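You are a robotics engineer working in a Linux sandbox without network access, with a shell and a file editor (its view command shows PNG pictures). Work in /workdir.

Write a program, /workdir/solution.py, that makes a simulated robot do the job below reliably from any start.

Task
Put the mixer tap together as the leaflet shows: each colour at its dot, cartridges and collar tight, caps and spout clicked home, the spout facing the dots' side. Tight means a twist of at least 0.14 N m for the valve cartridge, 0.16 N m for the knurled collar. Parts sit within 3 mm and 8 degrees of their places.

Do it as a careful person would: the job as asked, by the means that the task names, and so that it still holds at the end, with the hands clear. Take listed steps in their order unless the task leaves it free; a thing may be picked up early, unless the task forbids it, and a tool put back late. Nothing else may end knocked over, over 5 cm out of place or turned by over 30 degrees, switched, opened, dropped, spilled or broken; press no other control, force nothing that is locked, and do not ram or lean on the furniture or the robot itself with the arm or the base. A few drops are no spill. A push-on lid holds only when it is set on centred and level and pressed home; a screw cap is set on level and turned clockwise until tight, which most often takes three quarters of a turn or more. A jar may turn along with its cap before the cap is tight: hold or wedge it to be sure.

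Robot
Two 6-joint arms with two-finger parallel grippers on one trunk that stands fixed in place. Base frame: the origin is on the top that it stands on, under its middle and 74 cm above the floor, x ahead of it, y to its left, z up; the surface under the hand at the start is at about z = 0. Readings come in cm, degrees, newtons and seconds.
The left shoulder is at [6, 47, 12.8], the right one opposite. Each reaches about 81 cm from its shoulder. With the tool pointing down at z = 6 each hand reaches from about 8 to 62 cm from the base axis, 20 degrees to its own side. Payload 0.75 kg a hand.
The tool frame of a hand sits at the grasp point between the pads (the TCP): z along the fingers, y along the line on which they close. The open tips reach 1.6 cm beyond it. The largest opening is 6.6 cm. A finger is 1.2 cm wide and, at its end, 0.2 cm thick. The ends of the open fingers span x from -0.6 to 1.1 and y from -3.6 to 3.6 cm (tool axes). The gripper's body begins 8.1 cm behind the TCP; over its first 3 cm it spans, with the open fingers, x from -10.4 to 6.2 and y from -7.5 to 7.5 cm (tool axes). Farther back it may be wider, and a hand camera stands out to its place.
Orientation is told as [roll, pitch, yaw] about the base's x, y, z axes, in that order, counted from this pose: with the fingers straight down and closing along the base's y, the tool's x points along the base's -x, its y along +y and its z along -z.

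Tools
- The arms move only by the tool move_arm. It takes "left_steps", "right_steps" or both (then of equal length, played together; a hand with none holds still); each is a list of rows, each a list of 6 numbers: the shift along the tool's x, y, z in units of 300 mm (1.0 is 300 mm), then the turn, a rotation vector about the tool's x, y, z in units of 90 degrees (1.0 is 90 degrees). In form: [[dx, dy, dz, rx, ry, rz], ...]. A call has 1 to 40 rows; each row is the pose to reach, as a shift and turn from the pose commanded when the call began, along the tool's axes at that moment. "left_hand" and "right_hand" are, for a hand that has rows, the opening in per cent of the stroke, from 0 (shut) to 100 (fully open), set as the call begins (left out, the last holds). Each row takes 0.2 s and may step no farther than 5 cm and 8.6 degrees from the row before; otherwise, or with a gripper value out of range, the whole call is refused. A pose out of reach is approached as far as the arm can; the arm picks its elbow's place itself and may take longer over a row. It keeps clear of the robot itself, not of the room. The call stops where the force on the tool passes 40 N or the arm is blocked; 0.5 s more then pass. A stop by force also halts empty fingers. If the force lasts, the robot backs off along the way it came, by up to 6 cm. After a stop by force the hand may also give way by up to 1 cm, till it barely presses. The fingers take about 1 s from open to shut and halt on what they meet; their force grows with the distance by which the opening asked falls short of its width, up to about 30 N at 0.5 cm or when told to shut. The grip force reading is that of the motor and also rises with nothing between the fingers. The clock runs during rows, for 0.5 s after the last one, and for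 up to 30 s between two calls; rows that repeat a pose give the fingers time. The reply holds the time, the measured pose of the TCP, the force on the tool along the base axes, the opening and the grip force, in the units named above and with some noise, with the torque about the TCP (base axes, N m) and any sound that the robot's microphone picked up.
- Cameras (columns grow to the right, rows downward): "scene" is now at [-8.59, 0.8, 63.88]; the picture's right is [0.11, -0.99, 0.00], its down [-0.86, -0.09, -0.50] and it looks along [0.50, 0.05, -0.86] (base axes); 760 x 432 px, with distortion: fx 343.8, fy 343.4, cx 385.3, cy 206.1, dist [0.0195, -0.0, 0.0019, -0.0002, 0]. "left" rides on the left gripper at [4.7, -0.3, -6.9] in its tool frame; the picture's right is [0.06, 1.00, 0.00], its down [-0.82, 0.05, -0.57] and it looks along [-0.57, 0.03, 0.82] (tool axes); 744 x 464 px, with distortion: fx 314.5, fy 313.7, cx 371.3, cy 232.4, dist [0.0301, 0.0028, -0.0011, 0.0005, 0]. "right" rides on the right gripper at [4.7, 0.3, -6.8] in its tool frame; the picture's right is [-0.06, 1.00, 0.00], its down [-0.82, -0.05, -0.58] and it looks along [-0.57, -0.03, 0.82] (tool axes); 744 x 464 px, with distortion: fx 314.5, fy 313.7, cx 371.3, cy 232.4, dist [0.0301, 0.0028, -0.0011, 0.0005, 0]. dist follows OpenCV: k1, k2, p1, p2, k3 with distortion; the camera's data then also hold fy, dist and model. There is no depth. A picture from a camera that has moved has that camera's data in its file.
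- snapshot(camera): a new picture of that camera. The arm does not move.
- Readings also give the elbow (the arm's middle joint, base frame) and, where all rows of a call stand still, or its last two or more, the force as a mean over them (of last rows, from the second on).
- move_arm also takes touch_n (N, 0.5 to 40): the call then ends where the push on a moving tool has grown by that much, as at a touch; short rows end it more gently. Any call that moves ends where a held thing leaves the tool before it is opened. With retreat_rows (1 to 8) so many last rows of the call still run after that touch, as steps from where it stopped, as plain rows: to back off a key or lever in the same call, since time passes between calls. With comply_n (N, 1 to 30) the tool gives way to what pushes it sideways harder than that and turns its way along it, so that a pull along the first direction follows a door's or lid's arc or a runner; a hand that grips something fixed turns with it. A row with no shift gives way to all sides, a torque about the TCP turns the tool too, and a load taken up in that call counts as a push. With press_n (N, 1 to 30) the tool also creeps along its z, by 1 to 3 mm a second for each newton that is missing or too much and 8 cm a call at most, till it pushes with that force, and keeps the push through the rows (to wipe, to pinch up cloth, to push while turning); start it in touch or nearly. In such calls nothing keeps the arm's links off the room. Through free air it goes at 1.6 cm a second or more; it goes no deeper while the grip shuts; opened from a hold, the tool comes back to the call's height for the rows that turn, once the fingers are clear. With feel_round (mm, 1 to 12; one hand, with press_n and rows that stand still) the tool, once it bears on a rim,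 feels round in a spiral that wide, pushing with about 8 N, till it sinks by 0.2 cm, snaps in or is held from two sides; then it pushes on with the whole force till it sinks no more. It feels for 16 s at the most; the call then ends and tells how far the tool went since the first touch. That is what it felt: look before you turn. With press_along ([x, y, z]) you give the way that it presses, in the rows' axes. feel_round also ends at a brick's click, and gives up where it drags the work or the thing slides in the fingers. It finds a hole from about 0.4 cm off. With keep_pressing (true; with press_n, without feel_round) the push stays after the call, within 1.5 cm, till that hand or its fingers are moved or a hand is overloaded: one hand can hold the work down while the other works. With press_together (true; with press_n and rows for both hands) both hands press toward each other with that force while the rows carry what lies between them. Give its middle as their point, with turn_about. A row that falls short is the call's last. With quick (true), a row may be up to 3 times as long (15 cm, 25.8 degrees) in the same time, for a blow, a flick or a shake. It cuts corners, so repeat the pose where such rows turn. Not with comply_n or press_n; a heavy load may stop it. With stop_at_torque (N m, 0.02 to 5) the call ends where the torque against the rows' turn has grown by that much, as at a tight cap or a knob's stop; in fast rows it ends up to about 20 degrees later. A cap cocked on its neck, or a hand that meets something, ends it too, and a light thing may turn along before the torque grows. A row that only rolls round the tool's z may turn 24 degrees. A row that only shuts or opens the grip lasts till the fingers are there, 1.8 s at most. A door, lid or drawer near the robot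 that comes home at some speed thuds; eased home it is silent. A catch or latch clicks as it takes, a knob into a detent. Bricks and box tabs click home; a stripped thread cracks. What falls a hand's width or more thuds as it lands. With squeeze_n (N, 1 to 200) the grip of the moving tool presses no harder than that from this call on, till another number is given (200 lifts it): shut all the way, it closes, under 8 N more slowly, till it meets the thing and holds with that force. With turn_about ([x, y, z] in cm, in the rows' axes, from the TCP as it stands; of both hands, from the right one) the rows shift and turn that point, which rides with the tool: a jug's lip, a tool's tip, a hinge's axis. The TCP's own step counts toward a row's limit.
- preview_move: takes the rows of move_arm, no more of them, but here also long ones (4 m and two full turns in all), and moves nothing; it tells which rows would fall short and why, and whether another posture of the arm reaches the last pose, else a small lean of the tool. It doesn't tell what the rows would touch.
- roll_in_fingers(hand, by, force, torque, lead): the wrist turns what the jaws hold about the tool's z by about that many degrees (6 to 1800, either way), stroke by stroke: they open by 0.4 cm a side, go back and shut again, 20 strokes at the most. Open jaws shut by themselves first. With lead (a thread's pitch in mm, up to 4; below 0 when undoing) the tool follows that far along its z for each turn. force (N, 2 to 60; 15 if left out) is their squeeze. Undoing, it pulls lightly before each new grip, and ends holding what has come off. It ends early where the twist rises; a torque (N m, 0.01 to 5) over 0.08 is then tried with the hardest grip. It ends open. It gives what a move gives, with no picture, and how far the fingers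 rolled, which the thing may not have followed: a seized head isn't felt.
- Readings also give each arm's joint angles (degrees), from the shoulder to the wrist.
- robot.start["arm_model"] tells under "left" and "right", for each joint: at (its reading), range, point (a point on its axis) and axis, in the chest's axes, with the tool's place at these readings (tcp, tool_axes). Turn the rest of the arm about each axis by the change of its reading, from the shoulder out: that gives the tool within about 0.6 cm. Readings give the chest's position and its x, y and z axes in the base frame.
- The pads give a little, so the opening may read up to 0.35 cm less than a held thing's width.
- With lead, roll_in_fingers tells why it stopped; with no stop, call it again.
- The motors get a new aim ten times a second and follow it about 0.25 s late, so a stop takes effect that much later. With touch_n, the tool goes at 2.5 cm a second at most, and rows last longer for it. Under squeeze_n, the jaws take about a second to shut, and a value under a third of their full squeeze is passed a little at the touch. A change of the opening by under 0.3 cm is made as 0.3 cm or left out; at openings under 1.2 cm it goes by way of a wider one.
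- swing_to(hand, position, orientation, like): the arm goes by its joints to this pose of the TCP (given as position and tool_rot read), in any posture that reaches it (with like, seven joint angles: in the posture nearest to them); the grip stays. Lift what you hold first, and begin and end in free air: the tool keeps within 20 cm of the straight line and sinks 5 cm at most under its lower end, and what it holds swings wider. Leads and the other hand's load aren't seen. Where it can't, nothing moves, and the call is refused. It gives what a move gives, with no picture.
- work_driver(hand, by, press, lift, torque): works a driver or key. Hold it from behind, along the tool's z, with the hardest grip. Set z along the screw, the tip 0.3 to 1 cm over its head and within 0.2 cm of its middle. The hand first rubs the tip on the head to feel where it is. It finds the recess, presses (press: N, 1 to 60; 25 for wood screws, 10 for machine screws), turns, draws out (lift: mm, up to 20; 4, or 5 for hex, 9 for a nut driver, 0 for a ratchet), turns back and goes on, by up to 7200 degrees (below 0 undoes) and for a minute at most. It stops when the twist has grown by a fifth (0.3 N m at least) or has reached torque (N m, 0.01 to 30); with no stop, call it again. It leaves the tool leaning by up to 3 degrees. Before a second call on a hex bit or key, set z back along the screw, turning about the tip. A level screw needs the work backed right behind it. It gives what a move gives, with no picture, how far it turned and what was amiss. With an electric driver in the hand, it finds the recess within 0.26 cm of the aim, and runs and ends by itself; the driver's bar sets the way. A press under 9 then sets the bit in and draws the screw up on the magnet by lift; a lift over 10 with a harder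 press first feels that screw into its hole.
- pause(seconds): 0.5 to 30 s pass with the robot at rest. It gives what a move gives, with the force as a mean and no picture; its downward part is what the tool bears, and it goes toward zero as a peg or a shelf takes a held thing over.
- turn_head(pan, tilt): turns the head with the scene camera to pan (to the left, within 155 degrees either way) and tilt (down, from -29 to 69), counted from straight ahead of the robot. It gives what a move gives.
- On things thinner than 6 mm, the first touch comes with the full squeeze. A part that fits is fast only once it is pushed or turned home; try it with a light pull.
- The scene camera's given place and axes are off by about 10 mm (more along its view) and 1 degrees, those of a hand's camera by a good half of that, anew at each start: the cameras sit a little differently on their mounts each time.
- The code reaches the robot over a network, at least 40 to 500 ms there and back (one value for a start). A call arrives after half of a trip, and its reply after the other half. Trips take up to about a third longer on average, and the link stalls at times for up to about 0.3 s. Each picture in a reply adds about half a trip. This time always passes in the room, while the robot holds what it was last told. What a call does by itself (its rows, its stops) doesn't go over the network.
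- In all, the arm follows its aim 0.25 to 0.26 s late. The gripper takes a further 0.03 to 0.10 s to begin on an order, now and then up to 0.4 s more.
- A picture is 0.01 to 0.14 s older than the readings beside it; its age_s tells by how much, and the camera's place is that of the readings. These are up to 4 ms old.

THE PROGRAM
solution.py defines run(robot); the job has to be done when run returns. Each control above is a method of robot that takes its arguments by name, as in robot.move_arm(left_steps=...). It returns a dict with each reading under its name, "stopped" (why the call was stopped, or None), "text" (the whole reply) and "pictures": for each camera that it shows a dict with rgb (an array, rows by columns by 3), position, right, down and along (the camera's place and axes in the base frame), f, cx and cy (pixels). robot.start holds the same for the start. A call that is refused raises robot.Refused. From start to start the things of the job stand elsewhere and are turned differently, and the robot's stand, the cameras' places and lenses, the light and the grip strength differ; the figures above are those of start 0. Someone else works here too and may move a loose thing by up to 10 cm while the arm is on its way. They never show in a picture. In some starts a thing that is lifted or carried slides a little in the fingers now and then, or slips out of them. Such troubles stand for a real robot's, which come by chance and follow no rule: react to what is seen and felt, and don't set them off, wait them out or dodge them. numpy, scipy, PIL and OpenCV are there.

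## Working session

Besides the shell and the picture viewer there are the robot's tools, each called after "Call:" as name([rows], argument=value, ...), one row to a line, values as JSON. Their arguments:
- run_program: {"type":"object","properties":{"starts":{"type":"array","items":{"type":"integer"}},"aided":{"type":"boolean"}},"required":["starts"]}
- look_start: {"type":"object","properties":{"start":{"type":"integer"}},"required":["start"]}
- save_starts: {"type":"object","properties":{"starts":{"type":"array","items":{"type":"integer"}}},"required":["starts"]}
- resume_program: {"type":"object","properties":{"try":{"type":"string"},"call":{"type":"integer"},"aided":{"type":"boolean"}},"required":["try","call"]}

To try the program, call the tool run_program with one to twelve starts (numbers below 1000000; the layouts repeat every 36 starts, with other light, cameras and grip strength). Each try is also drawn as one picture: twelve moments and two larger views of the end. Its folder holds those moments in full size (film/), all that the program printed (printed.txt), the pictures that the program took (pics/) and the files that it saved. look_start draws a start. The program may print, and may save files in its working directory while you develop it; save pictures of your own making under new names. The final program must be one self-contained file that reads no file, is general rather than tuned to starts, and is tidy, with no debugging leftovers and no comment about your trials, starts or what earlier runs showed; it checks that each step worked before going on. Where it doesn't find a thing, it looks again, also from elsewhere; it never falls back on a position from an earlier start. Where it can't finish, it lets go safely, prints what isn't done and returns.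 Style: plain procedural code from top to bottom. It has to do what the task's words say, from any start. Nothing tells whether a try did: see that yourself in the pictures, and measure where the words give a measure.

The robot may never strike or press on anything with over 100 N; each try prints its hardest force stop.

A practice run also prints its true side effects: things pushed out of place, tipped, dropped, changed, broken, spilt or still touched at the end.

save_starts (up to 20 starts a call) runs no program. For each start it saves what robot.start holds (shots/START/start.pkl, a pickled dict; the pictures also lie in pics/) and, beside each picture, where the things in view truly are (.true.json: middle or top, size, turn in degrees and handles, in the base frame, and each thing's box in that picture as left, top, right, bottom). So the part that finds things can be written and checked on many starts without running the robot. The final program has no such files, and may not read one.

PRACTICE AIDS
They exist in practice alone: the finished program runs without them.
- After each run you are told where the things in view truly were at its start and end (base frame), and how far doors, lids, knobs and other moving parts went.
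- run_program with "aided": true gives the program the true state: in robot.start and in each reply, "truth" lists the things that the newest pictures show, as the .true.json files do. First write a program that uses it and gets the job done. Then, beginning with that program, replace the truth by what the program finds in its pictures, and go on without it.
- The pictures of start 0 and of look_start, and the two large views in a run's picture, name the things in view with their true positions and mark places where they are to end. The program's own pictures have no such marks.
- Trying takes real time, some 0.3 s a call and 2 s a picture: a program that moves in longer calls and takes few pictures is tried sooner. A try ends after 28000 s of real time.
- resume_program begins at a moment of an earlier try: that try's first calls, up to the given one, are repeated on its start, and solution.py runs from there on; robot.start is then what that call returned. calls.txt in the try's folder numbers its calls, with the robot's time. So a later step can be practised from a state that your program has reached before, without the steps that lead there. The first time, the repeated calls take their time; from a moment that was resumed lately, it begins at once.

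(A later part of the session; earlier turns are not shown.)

```bash
cd /workdir; cat src/e_move.py src/e_plan.py
```

```text
# ---------------------------------------------------------------- moving

SOUNDS = []


def read_tool(hand, reply):
    R = Rotation.from_euler('xyz', reply[hand + '_tool_rot'], degrees=True).as_matrix() @ DOWN
    return frame(R, reply[hand + '_position'])


def take_readings(hand, reply):
    arm = ARM[hand]
    arm['q'] = inverse(hand, read_tool(hand, reply))
    arm['width'] = reply[hand + '_gripper_width']
    arm['force'], arm['torque'] = np.array(reply[hand + '_ft_force']), np.array(reply[hand + '_wrist_torque'])
    SOUNDS.extend(re.findall('snap|pop', ' '.join(re.findall('^heard.*', reply['text'], re.MULTILINE))))


def clicked():
    """Whether the part at hand has snapped home and not popped out since."""
    return SOUNDS[-1:] == ['snap']


def send(robot, hand, steps, **options):
    """One call of move_arm. Returns whether it ran to its end."""
    reply = robot.move_arm(**{hand + '_steps': steps}, **options)
    take_readings(hand, reply)
    load = ARM[hand]['load']
    if load and ('left the tool' in reply['text'] or ARM[hand]['width'] < 0.3 * load['width']):
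        note('  DROPPED', load['name'], (tips(hand) @ load['held'])[:3, 3], ARM[hand]['width'], DEBUG['calls'])  # DEBUG
        load['pose'] = shifted(load['pose'], (tips(hand) @ load['held'] - load['pose'])[:3, 3] * [1, 1, 0])
        load['lost'], ARM[hand]['load'] = True, None
    if reply['stopped'] or 'out of reach' in reply['text']:
        note('STOP', hand, [l for l in reply['text'].splitlines() if not l.startswith(('left_', 'right_', 'time', 'chest', 'head'))])  # DEBUG
        ARM[hand].update(command=ARM[hand]['q'].copy(), adrift=True)
        return False
    return ARM[hand]['load'] is load


def drive(robot, hand, aims):
    """Send the motors through these joint angles, in rows of a size that the robot takes."""
    commands = [ARM[hand]['command']]
    for aim in aims:
        old, new = forward(hand, np.array([commands[-1], aim]))[0]
        rows = int(max(length(new[:3, 3] - old[:3, 3]) / 4.2, length(rotvec(new @ np.linalg.inv(old))) / 7.6)) + 1
        commands += list(np.linspace(commands[-1], aim, rows + 1)[1:])
    poses = forward(hand, np.array(commands))[0]
    for first in range(0, len(poses) - 1, 40):
        steps = np.linalg.inv(poses[first]) @ poses[first + 1:first + 41]
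        if not send(robot, hand, np.c_[steps[:, :3, 3] / 30, rotvec(steps) / 90].tolist()):
            return False
    ARM[hand]['command'] = commands[-1]
    return True


def leads(hand, q):
    """How far each motor's aim has to lead its joint: by the sag under the weight, and either way by the friction."""
    upper, fore, roll, wrist = np.sin(np.radians([q[1] + ELBOW_BEND, q[1] + q[2], q[3], q[4]]))
    weight = 1.27 if ARM[hand]['load'] and ARM[hand]['load']['name'] == 'spout' else 1
    return (weight * np.array([0, -0.82 * upper - 0.62 * fore, -0.5 * fore, 0.5 * fore * roll * wrist, 0, 0]),
            np.array([0.18, 0.42 + 0.68 * abs(upper), 0.43, 0.12, 0.19, 0.16]))


def follow(robot, hand, path):
    """Bring the joints through these angles, and leave them at ease, so that they don't creep on."""
    at, way, aims = ARM[hand]['q'].copy(), np.zeros(6), []
    for q in path:
        moves = np.abs(q - at) > 0.09
        way, at = np.where(moves, np.sign(q - at), way), np.where(moves, q, at)
        sag, friction = leads(hand, at)
        aims.append(at + sag + way * friction)
    q0 = ARM[hand]['q']  # DEBUG
    done = drive(robot, hand, aims + [aims[-1]] * 2 + [at + sag])
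    DEBUG.setdefault('moves', []).append((hand, q0, at, way, ARM[hand]['q'], len(path), ARM[hand]['load'] and ARM[hand]['load']['name'], DEBUG['calls']))  # DEBUG
    return done


def anchor(robot, hand):
    """Rows count from the commanded pose, which can't be read; a swing to where the hand is makes it known."""
    arm = ARM[hand]
    arm['command'], arm['adrift'] = arm['q'] + leads(hand, arm['q'])[0], False
    T = forward(hand, arm['command'])[0]
    orientation = Rotation.from_matrix(T[:3, :3] @ DOWN).as_euler('xyz', degrees=True)
    take_readings(hand, robot.swing_to(hand=hand, position=T[:3, 3].tolist(), orientation=orientation.tolist(),
                                       like=np.insert(arm['command'], 2, 0).tolist()))


def straight(hand, start, goal, step):
    """Joint angles along the straight way between two fingertip frames."""
    move = np.r_[goal[:3, 3] - start[:3, 3], rotvec(goal @ np.linalg.inv(start))]
    share = np.linspace(0, 1, int(max(length(move[:3]) / step, length(move[3:]) / 6)) + 2)[1:, None]
    R = Rotation.from_rotvec(share * move[3:], degrees=True).as_matrix() @ start[:3, :3]
    return joints_for(hand, frame(R, start[:3, 3] + share * move[:3]))


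def sweep(start, goal, step=6.0):
    return np.linspace(start, goal, int(np.abs(goal - start).max() / step) + 2)[1:]


def slide(robot, hand, goal, step=0.6):
    """Move straight. The elbow and the wrist are finer than the shoulder, so they take over its smallest moves."""
    path = straight(hand, tips(hand), goal, step)
    ways = tips(hand, path[-1] + 0.01 * np.eye(6))[:, :3, 3] - tips(hand, path[-1])[:3, 3]
    for joint in (0, 1):
        spared = path[:, joint] - ARM[hand]['q'][joint]
        if np.abs(spared).max() < 0.27:
            path[:, joint] -= spared
            path[:, 2:5] += np.outer(spared, np.linalg.lstsq(ways[2:5].T, ways[joint], rcond=0.1)[0])
    return follow(robot, hand, path)


def settle(robot, hand, goal, within):
    """Move straight, and again if need be, till the fingertips are that close to the goal as seen from above."""
    for _ in range(5):
        if not slide(robot, hand, goal, 0.5):
            return False
        if length((tips(hand) - goal)[:2, 3]) < within:
            break
    return True


def lower(robot, hand, goal):
    """Move down gently, and again if the height isn't right. Returns whether nothing held the hand up."""
    for _ in range(3):
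        if not slide(robot, hand, goal, 0.3):
            return False
        short = (tips(hand) - goal)[2, 3]
        DEBUG['shorts'] = DEBUG.get('shorts', [])[:_] + [round(short, 2)]  # DEBUG
        if not 0.12 < abs(short) < 0.7:
            break
    return short < 0.22


def relax(robot, hand):
    drive(robot, hand, [ARM[hand]['q'] + leads(hand, ARM[hand]['q'])[0]])


def jaws(robot, hand, width, squeeze=200):
    return send(robot, hand, [[0] * 6], squeeze_n=squeeze, **{hand + '_hand': 100 * min(width / FULL_OPENING, 1)})


def aloft(hand, reach, bearing, height, heading, pitch):
    """Joint angles for a pose that is told from the shoulder, alike for both arms."""
    place = shoulder(hand) * [1, 1, 0] + reach * turn(2, SIDE[hand] * bearing)[:, 0] + height * UP
    return joints_for(hand, tip_frame(place, SIDE[hand] * (bearing + heading), pitch))


# ---------------------------------------------------------------- keeping clear of things

def block(low, high, spacing):
    """Points that fill a box."""
    axes = [np.linspace(a, b, int((b - a) / spacing) + 2) for a, b in zip(low, high)]
    return np.stack(np.meshgrid(*axes), -1).reshape(-1, 3)


def filling(shape, spacing):
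    """Points that fill a shape's solids."""
    points = []
    for s in shape:
        radius = s['radii'][0]
        box = block((-radius, -radius, 0), (radius, radius, s['height']), spacing)
        box[:, :2] *= (np.abs(box[:, :2]).max(1) / np.maximum(length(box[:, :2]), 1e-6))[:, None]
        points.append(carry(s['T'], box))
    return np.concatenate(points)


def furnish():
    """Note what stands still, and the bounds beyond which walls may begin."""
    leaflet, tap = WORLD['leaflet'], WORLD['tap']
    robot_body = [solid(0, 1, 5.5), solid(1, 60, 6.2)]
    for hand in SIDE:
        base = [solid(0, 1.5, 11.1), solid(1.5, 13, 10.6), solid(13, 20, 6.5)]
        robot_body += moved(base, frame(p=shoulder(hand) * [1, 1, 0]))
    stands = [carry(thing['pose'], block((-2.7, -2.7, 0), (2.7, 2.7, 2.6), 0.5))
              for thing in WORLD['things'] if thing['name'] == 'spout']
    WORLD['fixtures'] = np.concatenate(stands + [
        carry(tap, block(*BOARD, 0.5)), carry(tap, block((-2.9, -10.6, 2.4), (2.9, 10.6, 4.4), 0.5)),
        carry(tap, block((-1.5, -14.2, 0), (1.5, 14.2, 0.7), 0.5)), carry(tap, filling(SHAPES['bosses'], 0.4)),
        carry(WORLD['rack'], block(*RACK, 0.3)), carry(leaflet, block((-SHEET[0] - 0.3, 0, -0.6), SHEET + [0.3, 1, 0], 0.6)),
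        filling(robot_body, 1.2)])
    places = np.array([thing['pose'][:3, 3] for thing in WORLD['things']])
    WORLD['bounds'] = [max(places[:, 0].max() + 6, leaflet[0, 3] + 18), max(places[:, 1].max() + 9, 57),
                       max(9 - places[:, 1].min(), 62)]


def obstacles(without=None):
    """Points on everything but the given thing: the fixtures, the parts, and a hand that holds one of them."""
    parts = [carry(thing['pose'], filling(SHAPES[thing['name']], 0.3)) for thing in WORLD['things'] if thing is not without]
    hands = [carry(tips(hand), np.r_[HAND_BODY, finger_points(ARM[hand]['width'])[:, :3]])
             for hand in SIDE if ARM[hand]['load'] and ARM[hand]['load'] is not without]
    return cKDTree(np.concatenate([WORLD['fixtures']] + parts + hands))


def finger_points(opening):
    """Points on both fingers in the fingertips' frame, each with the distance that counts as a touch."""
    return np.array([[x, side * (opening / 2 + y), -d, 0.15 + 0.08 * taper]
                     for d in np.r_[0:3:0.5, 3:13:1.0] for taper in [min(d, 8.8)] for side in (-1, 1)
                     for x in np.linspace(max(-0.5 - 0.37 * d, -3.4), 0.5 + 0.2 * taper, 3) for y in (0, 0.2 + 0.45 * taper)])


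HAND_BODY = np.concatenate([block(low, high, 1.8) for low, high in [
    ((-2.9, -5.4, -12.1), (2.1, 5.4, -8.9)), ((3.8, -2.2, -11.1), (5.8, 2.2, -8.9)),
    ((-11.4, -2.5, -16.1), (-3, 2.5, -11.1)), ((-4.2, -3.8, -21), (3.4, 3.8, -13.5))]])


def distance_to_room(points, room, most):
    ahead, left, right = WORLD['bounds']
    return np.min([room.query(points, distance_upper_bound=most)[0], ahead - points[..., 0],
                   left - points[..., 1], right + points[..., 1]], 0)


def gaps(hand, q, opening, room, load=np.zeros((0, 3))):
    """The room that is left round the arm, the hand and the points of its load, for each set of joint angles."""
    T, fingers = tips(hand, q), finger_points(opening)
    body, elbow = carry(T, HAND_BODY), forward(hand, q)[1]
    forearm = np.linspace(elbow, T[..., :3, 3] - 21.6 * T[..., :3, 2], 5, axis=-2)
    return np.concatenate([distance_to_room(carry(T, fingers[:, :3]), room, 3) - fingers[:, 3],
                           np.minimum(distance_to_room(body, room, 3.5), body[..., 2] + 0.2) - 0.8,
                           distance_to_room(carry(T, load), room, 2.5) - 0.2,
                           distance_to_room(forearm, room, 7) - 4.5], -1).min(-1).clip(None, 2)


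def strain(hand, frames):
    """How awkward it is for an arm to bring its fingertips to these frames; infinite where it can't."""
    q, lean = joints_for(hand, frames), np.degrees(np.arccos(np.clip(-frames[..., 2, 2], -1, 1)))
    spare = np.minimum(q - JOINT_LOW, JOINT_HIGH - q) / [6, 10, 15, 30, 15, 40]
    cost = (np.maximum(1 - spare, 0) ** 2).sum(-1) + (lean / 45) ** 2 + (q[..., 3] / 120) ** 2 + (q[..., 5] / 200) ** 2
    return np.where(in_range(q) & (lean < 57) & (np.abs(frames[..., 2, 1]) < 0.18), cost, np.inf)


def backed(T, cm):
    return T @ frame(p=[0, 0, -cm])


def visit_cost(hand, frames, opening, room, extra=0.0, most=24, limit=np.inf):
    """The cost of coming to each frame, along the tool's axis or from above. Only the cheapest few are checked and count."""
    stages = np.array([frames, backed(frames, 2), backed(frames, HOVER), shifted(frames, LIFT * UP)])
    rough, cost = strain(hand, stages).max(0) + extra, np.full(len(frames), np.inf)
    best = [k for k in np.argsort(rough)[:most] if rough[k] < limit]
    if best:
        gap = gaps(hand, joints_for(hand, stages[:, best]), opening, room).min(0)
        cost[best] = rough[best] + np.where(gap > 0.1, 5 * np.maximum(1 - gap / 1.3, 0) ** 2, np.inf)
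    return cost


def raised(hand, q, height):
    """The joint angles with the fingertips at least that high, and drawn in as far as that needs."""
    T = tips(hand, q)
    inward = (shoulder(hand) - T[:3, 3]) * [1, 1, 0]
    shifts = max(height - T[2, 3], 0) * UP + np.arange(0, 20, 2)[:, None] * inward / length(inward)
    choices = joints_for(hand, shifted(T, shifts))
    return choices[in_range(choices, 0.5).argmax()] if in_range(choices, 0.5).any() and T[2, 3] < height else q


def route(hand, goal, opening, room, load):
    """The lowest way to the joint angles that keeps well clear of everything: its corners, and whether it is free."""
    start, routes = ARM[hand]['q'], []
    vias = [[raised(hand, start, height), raised(hand, goal, height)] for height in (0, 6, 9, 12, 15, 19, 23, 26)]
    vias += [[via[0], aloft(hand, *middle), via[1]] for via in vias[2::2] for middle in WAYPOINTS]
    for via in vias:
        corners = [start] + via + [goal]
        q = np.concatenate([sweep(a, b, 1.5) for a, b in zip(corners, corners[1:])])
        T, gap = tips(hand, q), gaps(hand, q, opening, room, load)
        gap = np.minimum(gap, carry(T, np.r_[load, [[0, 0, 0]]])[..., 2].min(-1))
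        ends = np.minimum(length(T[:, :3, 3] - T[0, :3, 3]) / 5 + gap[0], length(T[:, :3, 3] - T[-1, :3, 3]) / 5 + gap[-1])
        lack = np.maximum(np.minimum(ends - 0.3, 1.9) - gap, 0)
        routes.append((np.sum(lack ** 3), corners[1:], np.all((gap > 0) | (lack < 0.3))))
        DEBUG['lack'] = routes[-1] is min(routes, key=lambda r: r[0]) and (lack.max(), gap[lack.argmax()]) or DEBUG['lack']  # DEBUG
        if lack.max() == 0:
            break
    return min(routes, key=lambda r: r[0])[1:]


# ---------------------------------------------------------------- choosing grips and ways

def grips(name):
    """The ways to hold a thing, each with the fingertips' frame in the thing's and a rank: 0 if it can be fitted from
    that grip, 1 if it can only be put elsewhere, 2 if that is a makeshift for tight places."""
    part, found = PARTS[name], []

    def add(rank, point, heading, pitch, width, cost, room=1.4, bite=0.3):
        found.append({'T': backed(tip_frame(point, heading, pitch), -bite), 'heading': heading, 'width': width,
                      'opening': min(width + room, FULL_OPENING), 'rank': rank, 'cost': cost})
    if name == 'spout':
        for heading in (0, 180):
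            for pitch in range(-55, 46, 5):
                add(0, arch(75), heading, pitch, part['width'], 0, bite=1.0)
        return found
    for pitch in range(-140, 141, 5) if 'cartridge' in name else range(-55, 46, 5):
        rise = (0.3 + 0.3 * abs(np.sin(np.radians(pitch)))) * UP
        point, heading = part['tip'] * UP + rise, 45 * (name == 'handle')
        if name == 'handle' and abs(pitch) > 15:
            add(1, 0.6 * UP + rise, 0, pitch, 5.5, 1)
        elif pitch % 10 == 0 or abs(pitch) > 30:
            add(int(abs(pitch) > 10), point, heading, pitch, part['width'], abs(pitch) / 40 * (abs(pitch) <= 10))
            for skew in (0,) if 'cartridge' in name else (-5, 0, 5):
                add(2, point, heading + skew, pitch, part['width'], 1, room=0.7)
        if 'cartridge' in name and abs(pitch) <= 90:
            add(2, 4.4 * UP, 0, pitch, 0.8, 1, room=0.8)
        if 'cartridge' in name and abs(pitch) >= 90:
            add(2, 0.15 * UP, 0, pitch, 1.8, 2, room=0.8)
        if 'cartridge' in name and abs(pitch) == 90:
            add(2, 1.8 * UP, 0, pitch, part['width'], 4, room=0.8, bite=-0.3)
        for heading in [*range(-30, 31, 15), *range(150, 211, 15)] if name == 'handle' and pitch % 10 == 5 else ():
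            add(2, [2.4, 0, 0.45] + rise, heading, pitch, 1.1, 2, room=1.0)
        for heading in (90, -90) if name == 'base ring' and pitch % 10 == 5 else ():
            add(2, point + [1.95, 0, 0], heading, pitch, 0.7, 2, room=1.0)
    return found


def symmetries(name):
    return yawed({'handle': range(0, 360, 90), 'spout': [0]}.get(name, range(0, 360, 15)))


def fitting(hand, boss, name, grip, room):
    """The cost of fitting a thing from this grip, and the thing's turn about its boss as it goes on."""
    part = PARTS[name]
    if name == 'spout':
        turns = np.arange(0, 360, 10)
        frames = shifted(WORLD['tap'] @ yawed(turns), (part['release'] + 1.6) * UP) @ grip['T']
        cost = visit_cost(hand, frames, grip['opening'], room, np.abs(turns - 180) / 180)
        return cost.min(), turns[cost.argmin()]
    if (hand, boss) not in WORLD['seats']:
        return np.inf, 0
    angle = SIDE[hand] * WORKING_HEADING - grip['heading']
    heights = np.outer([part['release'], part['rims'][0] + ENTRY], UP)
    return strain(hand, shifted(WORLD['seats'][hand, boss] @ yawed(angle), heights) @ grip['T']).max(), angle


def resting_places(name, boss, room):
    """Free places on the table, each with the cost of getting the thing on from there to its boss: first upright ones;
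    then, for a cartridge that can't be stood up from where it lies, ones from which it can."""
    spots = TABLE[::8, ::8][open_table()[::8, ::8]]
    free = room.query(spots + UP)[0] - max(length(filling(SHAPES[name], 1)[:, :2]))
    keep = (free > 1.8) & (spots[:, 0] > 8) & (spots[:, 0] < 50) & (np.abs(spots[:, 1]) < 42)
    spots, crowding = spots[keep], 3 * np.maximum(1 - free[keep] / 5, 0) ** 2
    onward = np.full(len(spots), np.inf)
    for hand in [hand for hand in SIDE if (hand, boss) in WORLD['seats']]:
        frames = tip_frame(spots + (PARTS[name]['tip'] + HOVER) * UP, SIDE[hand] * WORKING_HEADING)
        onward = np.minimum(onward, np.maximum(strain(hand, frames), strain(hand, shifted(frames, -HOVER * UP))) * 2)
    ready, turns = np.isfinite(onward), symmetries(name)
    onward[~ready] = 8 + 0.2 * cKDTree(spots[ready]).query(spots[~ready])[0]
    yield (frame(p=spots)[:, None] @ turns).reshape(-1, 4, 4), np.repeat(onward + crowding, len(turns))
    if 'cartridge' in name:
        lying = (frame(p=spots[crowding < 0.5])[:, None] @ resting_poses(name)[:-1:2]).reshape(-1, 4, 4)
        righting = np.min([visit_cost(hand, lying @ tip_frame(1.7 * UP, 180, 40), 4.5, room, most=200) for hand in SIDE], 0)
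        yield (lying[:, None] @ yawed([0, 180])).reshape(-1, 4, 4), np.repeat(righting + 8, 2)


def plan(thing, boss):
    """The best next move for a thing: a hand, a grip, the turn of the thing within its symmetry, and either nothing more,
    to fit it at once, or a place on the table from where it can be taken better."""
    name, room, picks = thing['name'], obstacles(thing), []
    turns, best, on_table = symmetries(name), {'cost': np.inf}, thing['pose'][2, 3] < 4
    for rank, good_enough in enumerate([RELAY_COST, 3 * RELAY_COST, np.inf]):
        for hand in SIDE:
            for grip in [grip for grip in grips(name) if grip['rank'] == rank]:
                frames = thing['pose'] @ turns @ grip['T']
                cost = visit_cost(hand, frames, grip['opening'], room, grip['cost'] + setbacks(thing, hand, frames), limit=best['cost'])
                if cost.min() < best['cost']:
                    picks.append({'cost': cost.min(), 'hand': hand, 'grip': grip, 'turn': turns[cost.argmin()], 'place': None})
                    onward, angle = fitting(hand, boss, name, grip, room) if rank == 0 and on_table else (np.inf, 0)
                    best = min(best, dict(picks[-1], cost=cost.min() + onward, angle=angle), key=lambda move: move['cost'])
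        for places, onward in resting_places(name, boss, room) if rank and name != 'spout' else ():
            for move in sorted(picks, key=lambda move: move['cost']):
                allowed = best['cost'] - RELAY_COST - move['cost']
                worth, grip = onward < allowed, move['grip']
                if worth.any():
                    cost = visit_cost(move['hand'], places[worth] @ grip['T'], grip['opening'], room, onward[worth], 60, allowed)
                    if cost.min() < allowed:
                        best = dict(move, cost=RELAY_COST + move['cost'] + cost.min(), place=places[worth][cost.argmin()])
            if 'hand' in best:
                break
        if best['cost'] < good_enough:
            return best
    return None


def plan_swivel(spout, angle):
    """The hand and the grip that can turn the fitted spout farthest toward that angle, and by how much."""
    room, angles, choices = obstacles(spout), np.linspace(0, angle, int(abs(angle) / 10) + 2), []
    for hand in SIDE:
        for grip in grips('spout'):
            cost = np.maximum.accumulate(visit_cost(hand, spout['pose'] @ yawed(angles) @ grip['T'], grip['opening'], room))
            cost += np.abs(angle - angles) / 10 + 3 * (angles != angle) + setbacks(spout, hand, spout['pose'] @ grip['T'][None])
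            choices.append({'cost': cost.min(), 'hand': hand, 'grip': grip, 'turn': np.eye(4), 'angle': angles[cost.argmin()]})
    return min([move for move in choices if np.isfinite(move['cost'])], key=lambda move: move['cost'], default=None)


def viewpoints(hand, point):
    """Two postures in which a hand's camera looks down aslant at a point, from different sides."""
    headings, pitches, away = [values.ravel() for values in np.meshgrid(np.arange(0, 360, 10), [-40, -48, -56], [15, 17.5, 20, 23])]
    eyes = point - away[:, None] * turn(2, headings)[..., 0] + 8.5 * UP
    frames = tip_frame(eyes, headings, pitches) @ frame(p=ARM[hand]['tips'][:3, 3] - ARM[hand]['mount'][:3, 3])
    cost = strain(hand, frames) + away / 4
    gap = gaps(hand, joints_for(hand, frames[np.isfinite(cost)]), FULL_OPENING, obstacles())
    cost[np.isfinite(cost)] += np.where(gap > 0.7, 2 * (2 - gap), np.inf)
    pairs = cost[:, None] + cost + 12 * np.cos(np.radians(headings[:, None] - headings)) ** 2
    best = sorted(np.unravel_index(pairs.argmin(), pairs.shape), key=lambda k: -cost[k])
    return list(joints_for(hand, frames[best])) if np.isfinite(pairs.min()) else []


def setbacks(thing, hand, frames):
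    """An extra cost for grips like those that failed on this thing where it lies."""
    cost = np.zeros(len(frames))
    for other, T in thing.get('failed', []):
        cost += 6 * (other == hand) * np.exp(-(length(rotvec(frames @ np.linalg.inv(T))) / 20) ** 2)
    return cost
```

```bash
cd /workdir; cat src/a_base.py src/c_shapes.py; cat exp/dbg.py
```

```text
import re

import cv2
import numpy as np
from scipy.optimize import least_squares
from scipy.sparse import coo_matrix
from scipy.sparse.csgraph import connected_components
from scipy.spatial import cKDTree
from scipy.spatial.transform import Rotation

# ---------------------------------------------------------------- arm geometry (cm, degrees)

SIDE = {'left': -1, 'right': 1}
UPPER_ARM, FOREARM, HAND_LENGTH, ELBOW_BEND = 30.585, 30.0, 19.97, 11.23
JOINT_LOW = np.array([-60, -100, 24, -150, 12, -170])
JOINT_HIGH = np.array([74.5, 67, 168, 150, 122, 170])
FULL_OPENING = 6.6
DOWN = np.diag([-1.0, 1.0, -1.0])
UP = np.array([0.0, 0.0, 1.0])
ARM = {}


def turn(axis, degrees):
    """Rotation matrices about the x, y or z axis (0, 1, 2)."""
    angle = np.radians(degrees)
    i, j = (axis + 1) % 3, (axis + 2) % 3
    R = np.zeros(np.shape(angle) + (3, 3))
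    R[..., axis, axis] = 1
    R[..., i, i] = R[..., j, j] = np.cos(angle)
    R[..., j, i] = np.sin(angle)
    R[..., i, j] = -np.sin(angle)
    return R


def frame(R=np.eye(3), p=(0, 0, 0)):
    T = np.zeros(np.broadcast_shapes(np.shape(R)[:-2], np.shape(p)[:-1]) + (4, 4))
    T[..., :3, :3], T[..., :3, 3], T[..., 3, 3] = R, p, 1
    return T


def twist(v):
    """The frame given by a shift and a rotation vector."""
    return frame(Rotation.from_rotvec(v[3:6], degrees=True).as_matrix(), v[:3])


def rotvec(R):
    return Rotation.from_matrix(R[..., :3, :3]).as_rotvec(degrees=True)


def carry(T, points):
    return points @ np.swapaxes(T[..., :3, :3], -1, -2) + T[..., None, :3, 3]


def shifted(T, shift):
    return frame(p=shift) @ T


def length(v):
    return np.linalg.norm(v, axis=-1)


def wrap(degrees, period=360):
    return (degrees + period / 2) % period - period / 2


def heading_of(T):
    return np.degrees(np.arctan2(T[..., 1, 0], T[..., 0, 0]))


def tip_frame(p, heading, pitch=0.0):
    """Fingertips at p, closing level and across the heading; a negative pitch leans them along it."""
    return frame(turn(2, heading) @ turn(1, pitch) @ DOWN, p)


def shoulder(hand):
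    return np.array([6.0, -47.0 * SIDE[hand], 12.8])


def forward(hand, q):
    """Tool frame and elbow for the joint angles q."""
    s = SIDE[hand]
    plane = turn(2, s * q[..., 0])
    fore = plane @ turn(1, q[..., 1] + q[..., 2])
    R = fore @ turn(2, s * q[..., 3]) @ turn(1, q[..., 4]) @ turn(2, s * q[..., 5])
    elbow = shoulder(hand) + UPPER_ARM * (plane @ turn(1, q[..., 1] + ELBOW_BEND))[..., 2]
    return frame(R, elbow + FOREARM * fore[..., 2] + HAND_LENGTH * R[..., 2]), elbow


def inverse(hand, T):
    """Joint angles for tool frames, elbow up; what lies beyond reach gets a stretched elbow."""
    s = SIDE[hand]
    wrist = T[..., :3, 3] - HAND_LENGTH * T[..., :3, 2] - shoulder(hand)
    heading = np.degrees(np.arctan2(wrist[..., 1], wrist[..., 0]))
    bend = np.arccos(np.clip((length(wrist) ** 2 - UPPER_ARM ** 2 - FOREARM ** 2) / (2 * UPPER_ARM * FOREARM), -1, 1))
    lean = np.degrees(np.arctan2(length(wrist[..., :2]), wrist[..., 2])
                      - np.arctan2(FOREARM * np.sin(bend), UPPER_ARM + FOREARM * np.cos(bend)))
    bend = np.degrees(bend)
    M = np.swapaxes(turn(2, heading) @ turn(1, lean + bend), -1, -2) @ T[..., :3, :3]
    return np.stack([s * heading, lean - ELBOW_BEND, bend + ELBOW_BEND,
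                     s * np.degrees(np.arctan2(M[..., 1, 2], M[..., 0, 2])),
                     np.degrees(np.arccos(np.clip(M[..., 2, 2], -1, 1))),
                     s * np.degrees(np.arctan2(M[..., 2, 1], -M[..., 2, 0]))], -1)


def flange(hand, q):
    """Where the tool truly is for the joint readings q."""
    return ARM[hand]['base'] @ forward(hand, q + ARM[hand]['offset'])[0]


def tips(hand, q=None):
    return flange(hand, ARM[hand]['q'] if q is None else q) @ ARM[hand]['tips']


def joints_for(hand, T):
    arm = ARM[hand]
    return inverse(hand, np.linalg.inv(arm['base']) @ T @ np.linalg.inv(arm['tips'])) - arm['offset']


def in_range(q, spare=0.0):
    return ((q > JOINT_LOW + spare) & (q < JOINT_HIGH - spare)).all(-1)


# ---------------------------------------------------------------- the things, as sets of round solids

def solid(start, end, radius, colour='chrome', hole=0.0, taper=None, rims=True):
    """A cylinder or cone between two points; plain numbers are heights on the z axis."""
    start, end = [np.array(p, float) if np.ndim(p) else p * UP for p in (start, end)]
    axis = (end - start) / length(end - start)
    across = np.cross([0.36, 0.48, 0.8], axis)
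    across /= length(across)
    return {'T': frame(np.c_[across, np.cross(axis, across), axis], start), 'height': length(end - start),
            'radii': (radius, taper or radius), 'hole': hole, 'colour': colour, 'rims': rims}


def moved(shape, T):
    return [dict(s, T=T @ s['T']) for s in shape]


def arch(degrees):
    return np.array([ARCH_RADIUS * (1 - np.cos(np.radians(degrees))), 0, ARCH_HEIGHT + ARCH_RADIUS * np.sin(np.radians(degrees))])


ARCH_RADIUS, ARCH_HEIGHT, BOSS_SPACING = 4.3, 10.2, 7.5
SHAPES = {
    'seat seal': [solid(0, 0.8, 0.9, 'black', 0.42)],
    'base ring': [solid(0, 0.8, 2.3, 'black', 1.6)],
    'shroud': [solid(0, 3.0, 2.0, hole=1.6), solid(3.0, 3.4, 2.0, hole=0.5, taper=1.6)],
    'handle': [solid(0, 1.6, 1.1, hole=0.52)] + [
        solid(UP + a * d, UP + b * d, r, rims=False) for d in turn(2, np.arange(4) * 90)[..., 0]
        for a, b, r in ((1.1, 2.0, 0.35), (2.05, 2.75, 0.52))],
    'strainer': [solid(0, 0.8, 1.25, 'green')],
    'bush': [solid(0, 1.4, 1.25, 'white', 0.95)],
    'spout seal': [solid(0, 0.8, 1.25, 'orange', 0.97)],
    'collar': [solid(0, 1.2, 2.2, hole=1.85), solid(1.2, 1.8, 2.2, hole=0.98, taper=2.12)],
    'spout': [solid(2.6, 3.5, 1.3), solid(3.5, ARCH_HEIGHT, 0.9, rims=False),
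              solid(arch(180), arch(180) - 2.7 * UP, 0.95, rims=False)]
    + [solid(arch(a), arch(a + 20), 0.9, rims=False) for a in range(0, 180, 20)],
    'spigot': [solid(0.2, 2.6, 0.85, 'brass'), solid(2.6, 3.5, 1.3), solid(3.5, ARCH_HEIGHT, 0.9, rims=False)],
    'stand': [solid(0, 2.6, 2.5, 'dark')],
    'middle boss': [solid(4.4, 7.4, 1.77, 'brass', 1.37)],
}
for tint in ('red', 'blue'):
    SHAPES[tint + ' boss'] = [solid(4.4, 6.4, 1.46, 'brass', 1.04)]
    SHAPES[tint + ' cap'] = [solid(0, 0.8, 0.9, tint), solid(0.8, 1.2, 0.9, tint, taper=0.7)]
    SHAPES[tint + ' cartridge'] = [solid(0, 1.2, 0.9, 'brass'), solid(1.2, 2.4, 1.35, 'brass'),
                                   solid(2.4, 3.0, 1.2, tint), solid(3.0, 5.8, 0.4, 'brass')]
SHAPES['bosses'] = (SHAPES['middle boss'] + moved(SHAPES['red boss'], frame(p=[0, BOSS_SPACING, 0]))
                    + moved(SHAPES['blue boss'], frame(p=[0, -BOSS_SPACING, 0])))


# ---------------------------------------------------------------- finding shapes in pictures

# Mean and spread of log(red / green), log(green / blue) and log brightness, as compared with the table.
COLOURS = {
    'wood': [[0.10, 0.16, 0.0], [0.08, 0.15, 0.3]], 'dark': [[0.15, 0.12, -0.8], [0.12, 0.17, 0.35]],
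    'black': [[-0.08, -0.08, -0.7], [0.1, 0.12, 0.55]], 'white': [[-0.06, -0.08, 0.35], [0.08, 0.1, 0.3]],
    'green': [[-0.75, 0.45, -0.3], [0.2, 0.2, 0.6]], 'orange': [[0.42, 0.54, -0.1], [0.12, 0.17, 0.35]],
    'brass': [[0.22, 0.95, -0.4], [0.13, 0.3, 0.45]], 'red': [[0.85, 0.1, -0.45], [0.3, 0.18, 0.55]],
    'blue': [[-0.52, -0.68, -0.25], [0.22, 0.2, 0.5]],
}
LABEL = {name: k + 1 for k, name in enumerate(COLOURS)}


def prepare(view):
    """Add to a view the direction of its edges and its colours as compared with the table's."""
    if 'edges' in view:
        return view
    view['clear'] = clear_pixels(view)
    log = np.log(cv2.GaussianBlur(view['rgb'].astype(np.float32), (0, 0), 0.8) + 10)
    gx, gy = cv2.Sobel(log, -1, 1, 0) / 8, cv2.Sobel(log, -1, 0, 1) / 8
    xx, yy, xy = (gx * gx).mean(2), (gy * gy).mean(2), (gx * gy).mean(2)
    edges = np.dstack([xx - yy, 2 * xy]) * (view['clear'] / (xx + yy + 0.045 ** 2))[..., None]
    view['edges'] = np.round(edges * 127).astype(np.int16)
    colours = np.dstack([log[..., 0] - log[..., 1], log[..., 1] - log[..., 2], log.mean(2)])
    small, weight = colours[2::4, 2::4], view['clear'][2::4, 2::4]
    weight = weight * np.exp(-((small[..., :2] - [0.26, 0.36]) ** 2 / [0.15 ** 2, 0.2 ** 2]).sum(2)).astype(np.float32) + np.float32(1e-9)
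    table = cv2.GaussianBlur(small * weight[..., None], (0, 0), 15) / cv2.GaussianBlur(weight, (0, 0), 15)[..., None]
    colours -= cv2.resize(table, colours.shape[1::-1]) * np.float32([0.5, 0.5, 1])
    misfit = [(((colours - mean) / spread) ** 2) @ np.float32([0.5] * 3) + np.log(spread).sum()
              for mean, spread in np.float32(list(COLOURS.values()))]
    view['colours'] = (np.argmin(misfit, 0) + 1).astype(np.uint8) * view['clear']
    return view


def hidden(points, eye, shape):
    """Which points some solid of the shape hides from the eye."""
    T = np.array([s['T'] for s in shape])
    p = (points - T[:, None, :3, 3]) @ T[:, :3, :3]
    d = ((eye - points) / length(eye - points)[:, None]) @ T[:, :3, :3] + 1e-9
    height, outer, hole = np.array([[s['height'], min(s['radii']), s['hole']] for s in shape]).T[..., None]
    ends = np.sort([-p[..., 2] / d[..., 2], (height - p[..., 2]) / d[..., 2]], 0)
    a, b, c = (d[..., :2] ** 2).sum(2), (p * d)[..., :2].sum(2), (p[..., :2] ** 2).sum(2)
    inside = []
    for radius in (outer - 0.03, hole + 0.03 * (hole > 0)):
        half = np.sqrt(np.maximum(b * b - a * (c - radius ** 2), 0))
        inside.append(np.maximum(np.minimum((half - b) / a, ends[1]) - np.maximum((-half - b) / a, np.maximum(ends[0], 0)), 0))
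    return (inside[0] - inside[1] > 0.06).any(0)


def outline(shape, eye, spacing, others=()):
    """What the eye sees of a shape: edge points with their directions, and surface points with their colours."""
    edges, skin, colours = [], [], []
    for s in shape:
        (r0, r1), height, hole = s['radii'], s['height'], s['hole']
        angles = np.linspace(0, 2 * np.pi, max(int(6.3 * r0 / spacing), 8), endpoint=False)
        out, onward = [np.c_[np.cos(a), np.sin(a), 0 * a] for a in (angles, angles + np.pi / 2)]
        e = (eye - s['T'][:3, 3]) @ s['T'][:3, :3]
        found = []
        if s['rims']:
            found = [[r * out + z * UP, onward] for r, z in ((r0, 0), (r1, height))[r0 != r1:]]
            found += [[hole * out + height * (e[2] > 0) * UP, onward]] * (hole > 0)
        share = (np.arange(int(height / spacing + 0.5))[:, None] + 0.5) / max(int(height / spacing + 0.5), 1)
        if r0 == r1 and length(e[:2]) > 1.2 * r0:
            for a in np.arctan2(e[1], e[0]) + np.array([-1, 1]) * np.arccos(r0 / length(e[:2])):
                found.append([[r0 * np.cos(a), r0 * np.sin(a), 0] + share * height * UP, 0 * share + UP])
        edges += [np.stack([carry(s['T'], p), d @ s['T'][:3, :3].T], 1) for p, d in found]
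        if s['colour'] != 'chrome':
            top = out[::2] * (r1 + hole) / 2 + height * (e[2] > 0) * UP
            side = out[out @ e > 0.35 * length(e)] * (r0 + r1) / 2 + height / 2 * UP
            skin.append(carry(s['T'], np.r_[top[:len(top) * int(abs(e[2]) > 0.3 * length(e))], side]))
            colours += [LABEL[s['colour']]] * len(skin[-1])
    edges, skin = np.concatenate(edges), np.concatenate(skin + [np.zeros((0, 3))])
    seen = ~hidden(np.r_[edges[:, 0], skin], eye, list(shape) + list(others))
    return edges[seen[:len(edges)]], skin[seen[len(edges):]], np.array(colours)[seen[len(edges):]]


def likeness(shape, poses, views, others=(), spacing=0.3):
    """How well the views show the shape at each of some nearby poses, by edges and colours: 0 to 1."""
    middle, sums, weights = poses[len(poses) // 2], np.zeros((2, len(poses))), np.zeros((2, 1))
    back = np.linalg.inv(middle)
    for view in views:
        edges, skin, colours = outline(shape, carry(back, view['T'][None, :3, 3])[0], spacing, moved(others, back))
        at = project(view, carry(middle, np.r_[edges[:, 0], skin]))
        clear = sample(prepare(view)['clear'], at) > 0
        along = project(view, carry(middle, edges[:, 0] + 0.01 * edges[:, 1])) - at[:len(edges)]
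        angle = 2 * np.arctan2(along[:, 1], along[:, 0])
        pixels = project(view, carry(poses, np.r_[edges[:, 0], skin]))
        across = -np.c_[np.cos(angle), np.sin(angle)] * clear[:len(edges), None] / 127
        sums[0] += (sample(view['edges'], pixels[:, :len(edges)]) * across).sum((1, 2))
        sums[1] += (sample(view['colours'], pixels[:, len(edges):]) == colours) @ (1.0 * clear[len(edges):])
        weights[:, 0] += clear[:len(edges)].sum(), clear[len(edges):].sum()
    edges, colours = (sums + [[0], [1]]) / (weights + [[8], [1]])
    return edges * (0.3 + 0.7 * colours)


def fit(shape, pose, views, spans, step, others=(), rounds=3):
    """Search round a pose for the best likeness. Each span is a shift and a turn about the pose's origin, either way."""
    spans = np.array(spans, float)
    size = max(length(s['T'][:3, 3]) + s['radii'][0] for s in shape)
    reach = length(spans[:, :3]) + np.radians(length(spans[:, 3:])) * size
    for _ in range(rounds):
        counts = np.ceil(reach / step - 1e-6).astype(int)
        grid = np.stack(np.meshgrid(*[np.linspace(-1, 1, 2 * n + 1) for n in counts], indexing='ij'), -1).reshape(-1, len(spans)) @ spans
        poses = frame(Rotation.from_rotvec(grid[:, 3:], degrees=True).as_matrix() @ pose[:3, :3], pose[:3, 3] + grid[:, :3])
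        scores = likeness(shape, poses, views, others, np.clip(3 * step, 0.15, 0.5))
        pose, spans, reach, step = poses[scores.argmax()], spans / counts[:, None] * 0.8, reach / counts * 0.8, step * 0.4
    return pose, scores.max()


def sliding(cm, degrees=0):
    """Spans for a thing that slides, and perhaps turns, on a level surface."""
    return [[cm, 0, 0, 0, 0, 0], [0, cm, 0, 0, 0, 0]] + [[0, 0, 0, 0, 0, degrees]] * (degrees > 0)


def best_views(views, point, count):
    """The views that show the surroundings of a point largest."""
    around = point + 1.2 * turn(2, np.arange(4) * 90)[..., 0]
    views = [v for v in views if sample(prepare(v)['clear'], project(v, around)).all() and v['T'][2, 3] > point[2] + 3]
    return sorted(views, key=lambda v: length(v['T'][:3, 3] - point) ** 2 / (v['T'][2, 3] - point[2]))[:count]


def plan_view(views, grid):
    """For level points: how much the views show there of edges (0) and of each colour (its label)."""
    total, weights = np.zeros(grid.shape[:2] + (len(LABEL) + 1,)), 1e-9
    for view in views:
        pixels, sight = project(prepare(view), grid), view['T'][:3, 3] - grid
        labels = sample(view['colours'], pixels)
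        weight = (labels > 0) * np.maximum(sight[..., 2] / length(sight) - 0.4, 0) / length(sight)
        shares = 1.0 * (labels[..., None] == np.arange(len(LABEL) + 1))
        shares[..., 0] = length(sample(view['edges'], pixels) / 127)
        total, weights = total + shares * weight[..., None], weights + weight
    return total / weights[..., None]


import pickle, time, os  # DEBUG
np.set_printoptions(precision=2, suppress=True, linewidth=220)
DEBUG = {'calls': 0, 'truth': [], 'shots': 0}
def note(*a):
    with open('notes.txt', 'a') as f: print(*a, file=f)
def log(tag, view, **more):
    with open('log.pkl', 'ab') as f:
        pickle.dump(dict(tag=tag, view=dict({k: x for k, x in view.items() if k not in ('edges', 'colours', 'clear')}, rgb=cv2.imencode('.jpg', view['rgb'], [1, 97, cv2.IMWRITE_JPEG_SAMPLING_FACTOR, cv2.IMWRITE_JPEG_SAMPLING_FACTOR_444])[1]),
                         tips=tips(view['hand'], view['q']), truth=DEBUG['truth'], calls=DEBUG['calls'], **more), f)
def describe(T):
    return 'head %.0f pitch %.0f' % (np.degrees(np.arctan2(-T[0, 1], T[1, 1])), np.degrees(np.arctan2(T[2, 0], -T[2, 2])))
def truth_of(robot, hand, thing, fresh=True):
    if not DEBUG['aided']: return ''
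    if fresh and DEBUG.get('fresh'): look(robot, hand)
    elif fresh: return ''
    key = thing['name'].split()[-1]; c = tips(hand)[:2, 3]
    T = [t for t in DEBUG['truth'] if t['name'].split()[-1] == key and ('seat' in t['name']) == ('seat' in thing['name'])]
    if not T: return 'unseen'
    t = min(T, key=lambda t: length(np.array(t['centre'][:2]) - c))
    return '%s tilt %s yaw %s' % (t['centre'], t['tilt'], t['yaw'])
def spy(robot, hand, tag, thing=None):
    load = thing or ARM[hand]['load']
    if not DEBUG['aided'] or not load or load['name'] != 'spout': return
    robot.snapshot(camera='scene'); P = load['pose'] if thing else tips(hand) @ load['held']
    note('   spy', tag, 'mid', carry(P, np.array([[4.1, 0, 7.85]]))[0], 'foot %.2f yaw %.0f' % (P[2, 3], heading_of(P) + 90), 'true', [(t['centre'], t['yaw'], t['tilt'], t['foot_top_z']) for t in DEBUG['truth'] if t['name'] == 'tap spout'][:1], ARM[hand]['force'], ARM[hand]['width'])
def checkpoint(robot, step):
    with open('state%d.pkl' % step, 'wb') as f:
        pickle.dump(dict(arm={h: {k: x for k, x in ARM[h].items() if k != 'finger misfit'} for h in ARM}, world=WORLD, calls=DEBUG['calls']), f)
    pickle.dump(DEBUG.get('moves'), open('moves.pkl', 'wb'))
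    note('== step', step, 'calls', DEBUG['calls'], 'cpu %.0f' % time.process_time())
class Spy:
    def __init__(s, robot): s.r, s.start, s.Refused = robot, robot.start, robot.Refused
    def __getattr__(s, n):
        def call(**k):
            r = getattr(s.r, n)(**k); DEBUG['calls'] += 1
            if n == 'snapshot': DEBUG['truth'] = r.get('truth', [])
            h = [l for l in r['text'].splitlines() if l.startswith('heard')]
            if h: note('  ', h, 'call', DEBUG['calls'])
            return r
        return call
plain_run = run
def run(robot):
    DEBUG['aided'] = 'truth' in robot.start
    plain_run(Spy(robot))
INJECT = 0.3
def inject(seat, load):
    rng = np.random.default_rng()
    if load['name'].split()[-1] in ('shroud', 'handle', 'cap') and rng.random() < INJECT:
        d = 0.25 * turn(2, rng.random() * 360)[:, 0]; note('  INJECT', d); return shifted(seat, d)
    return seat
```

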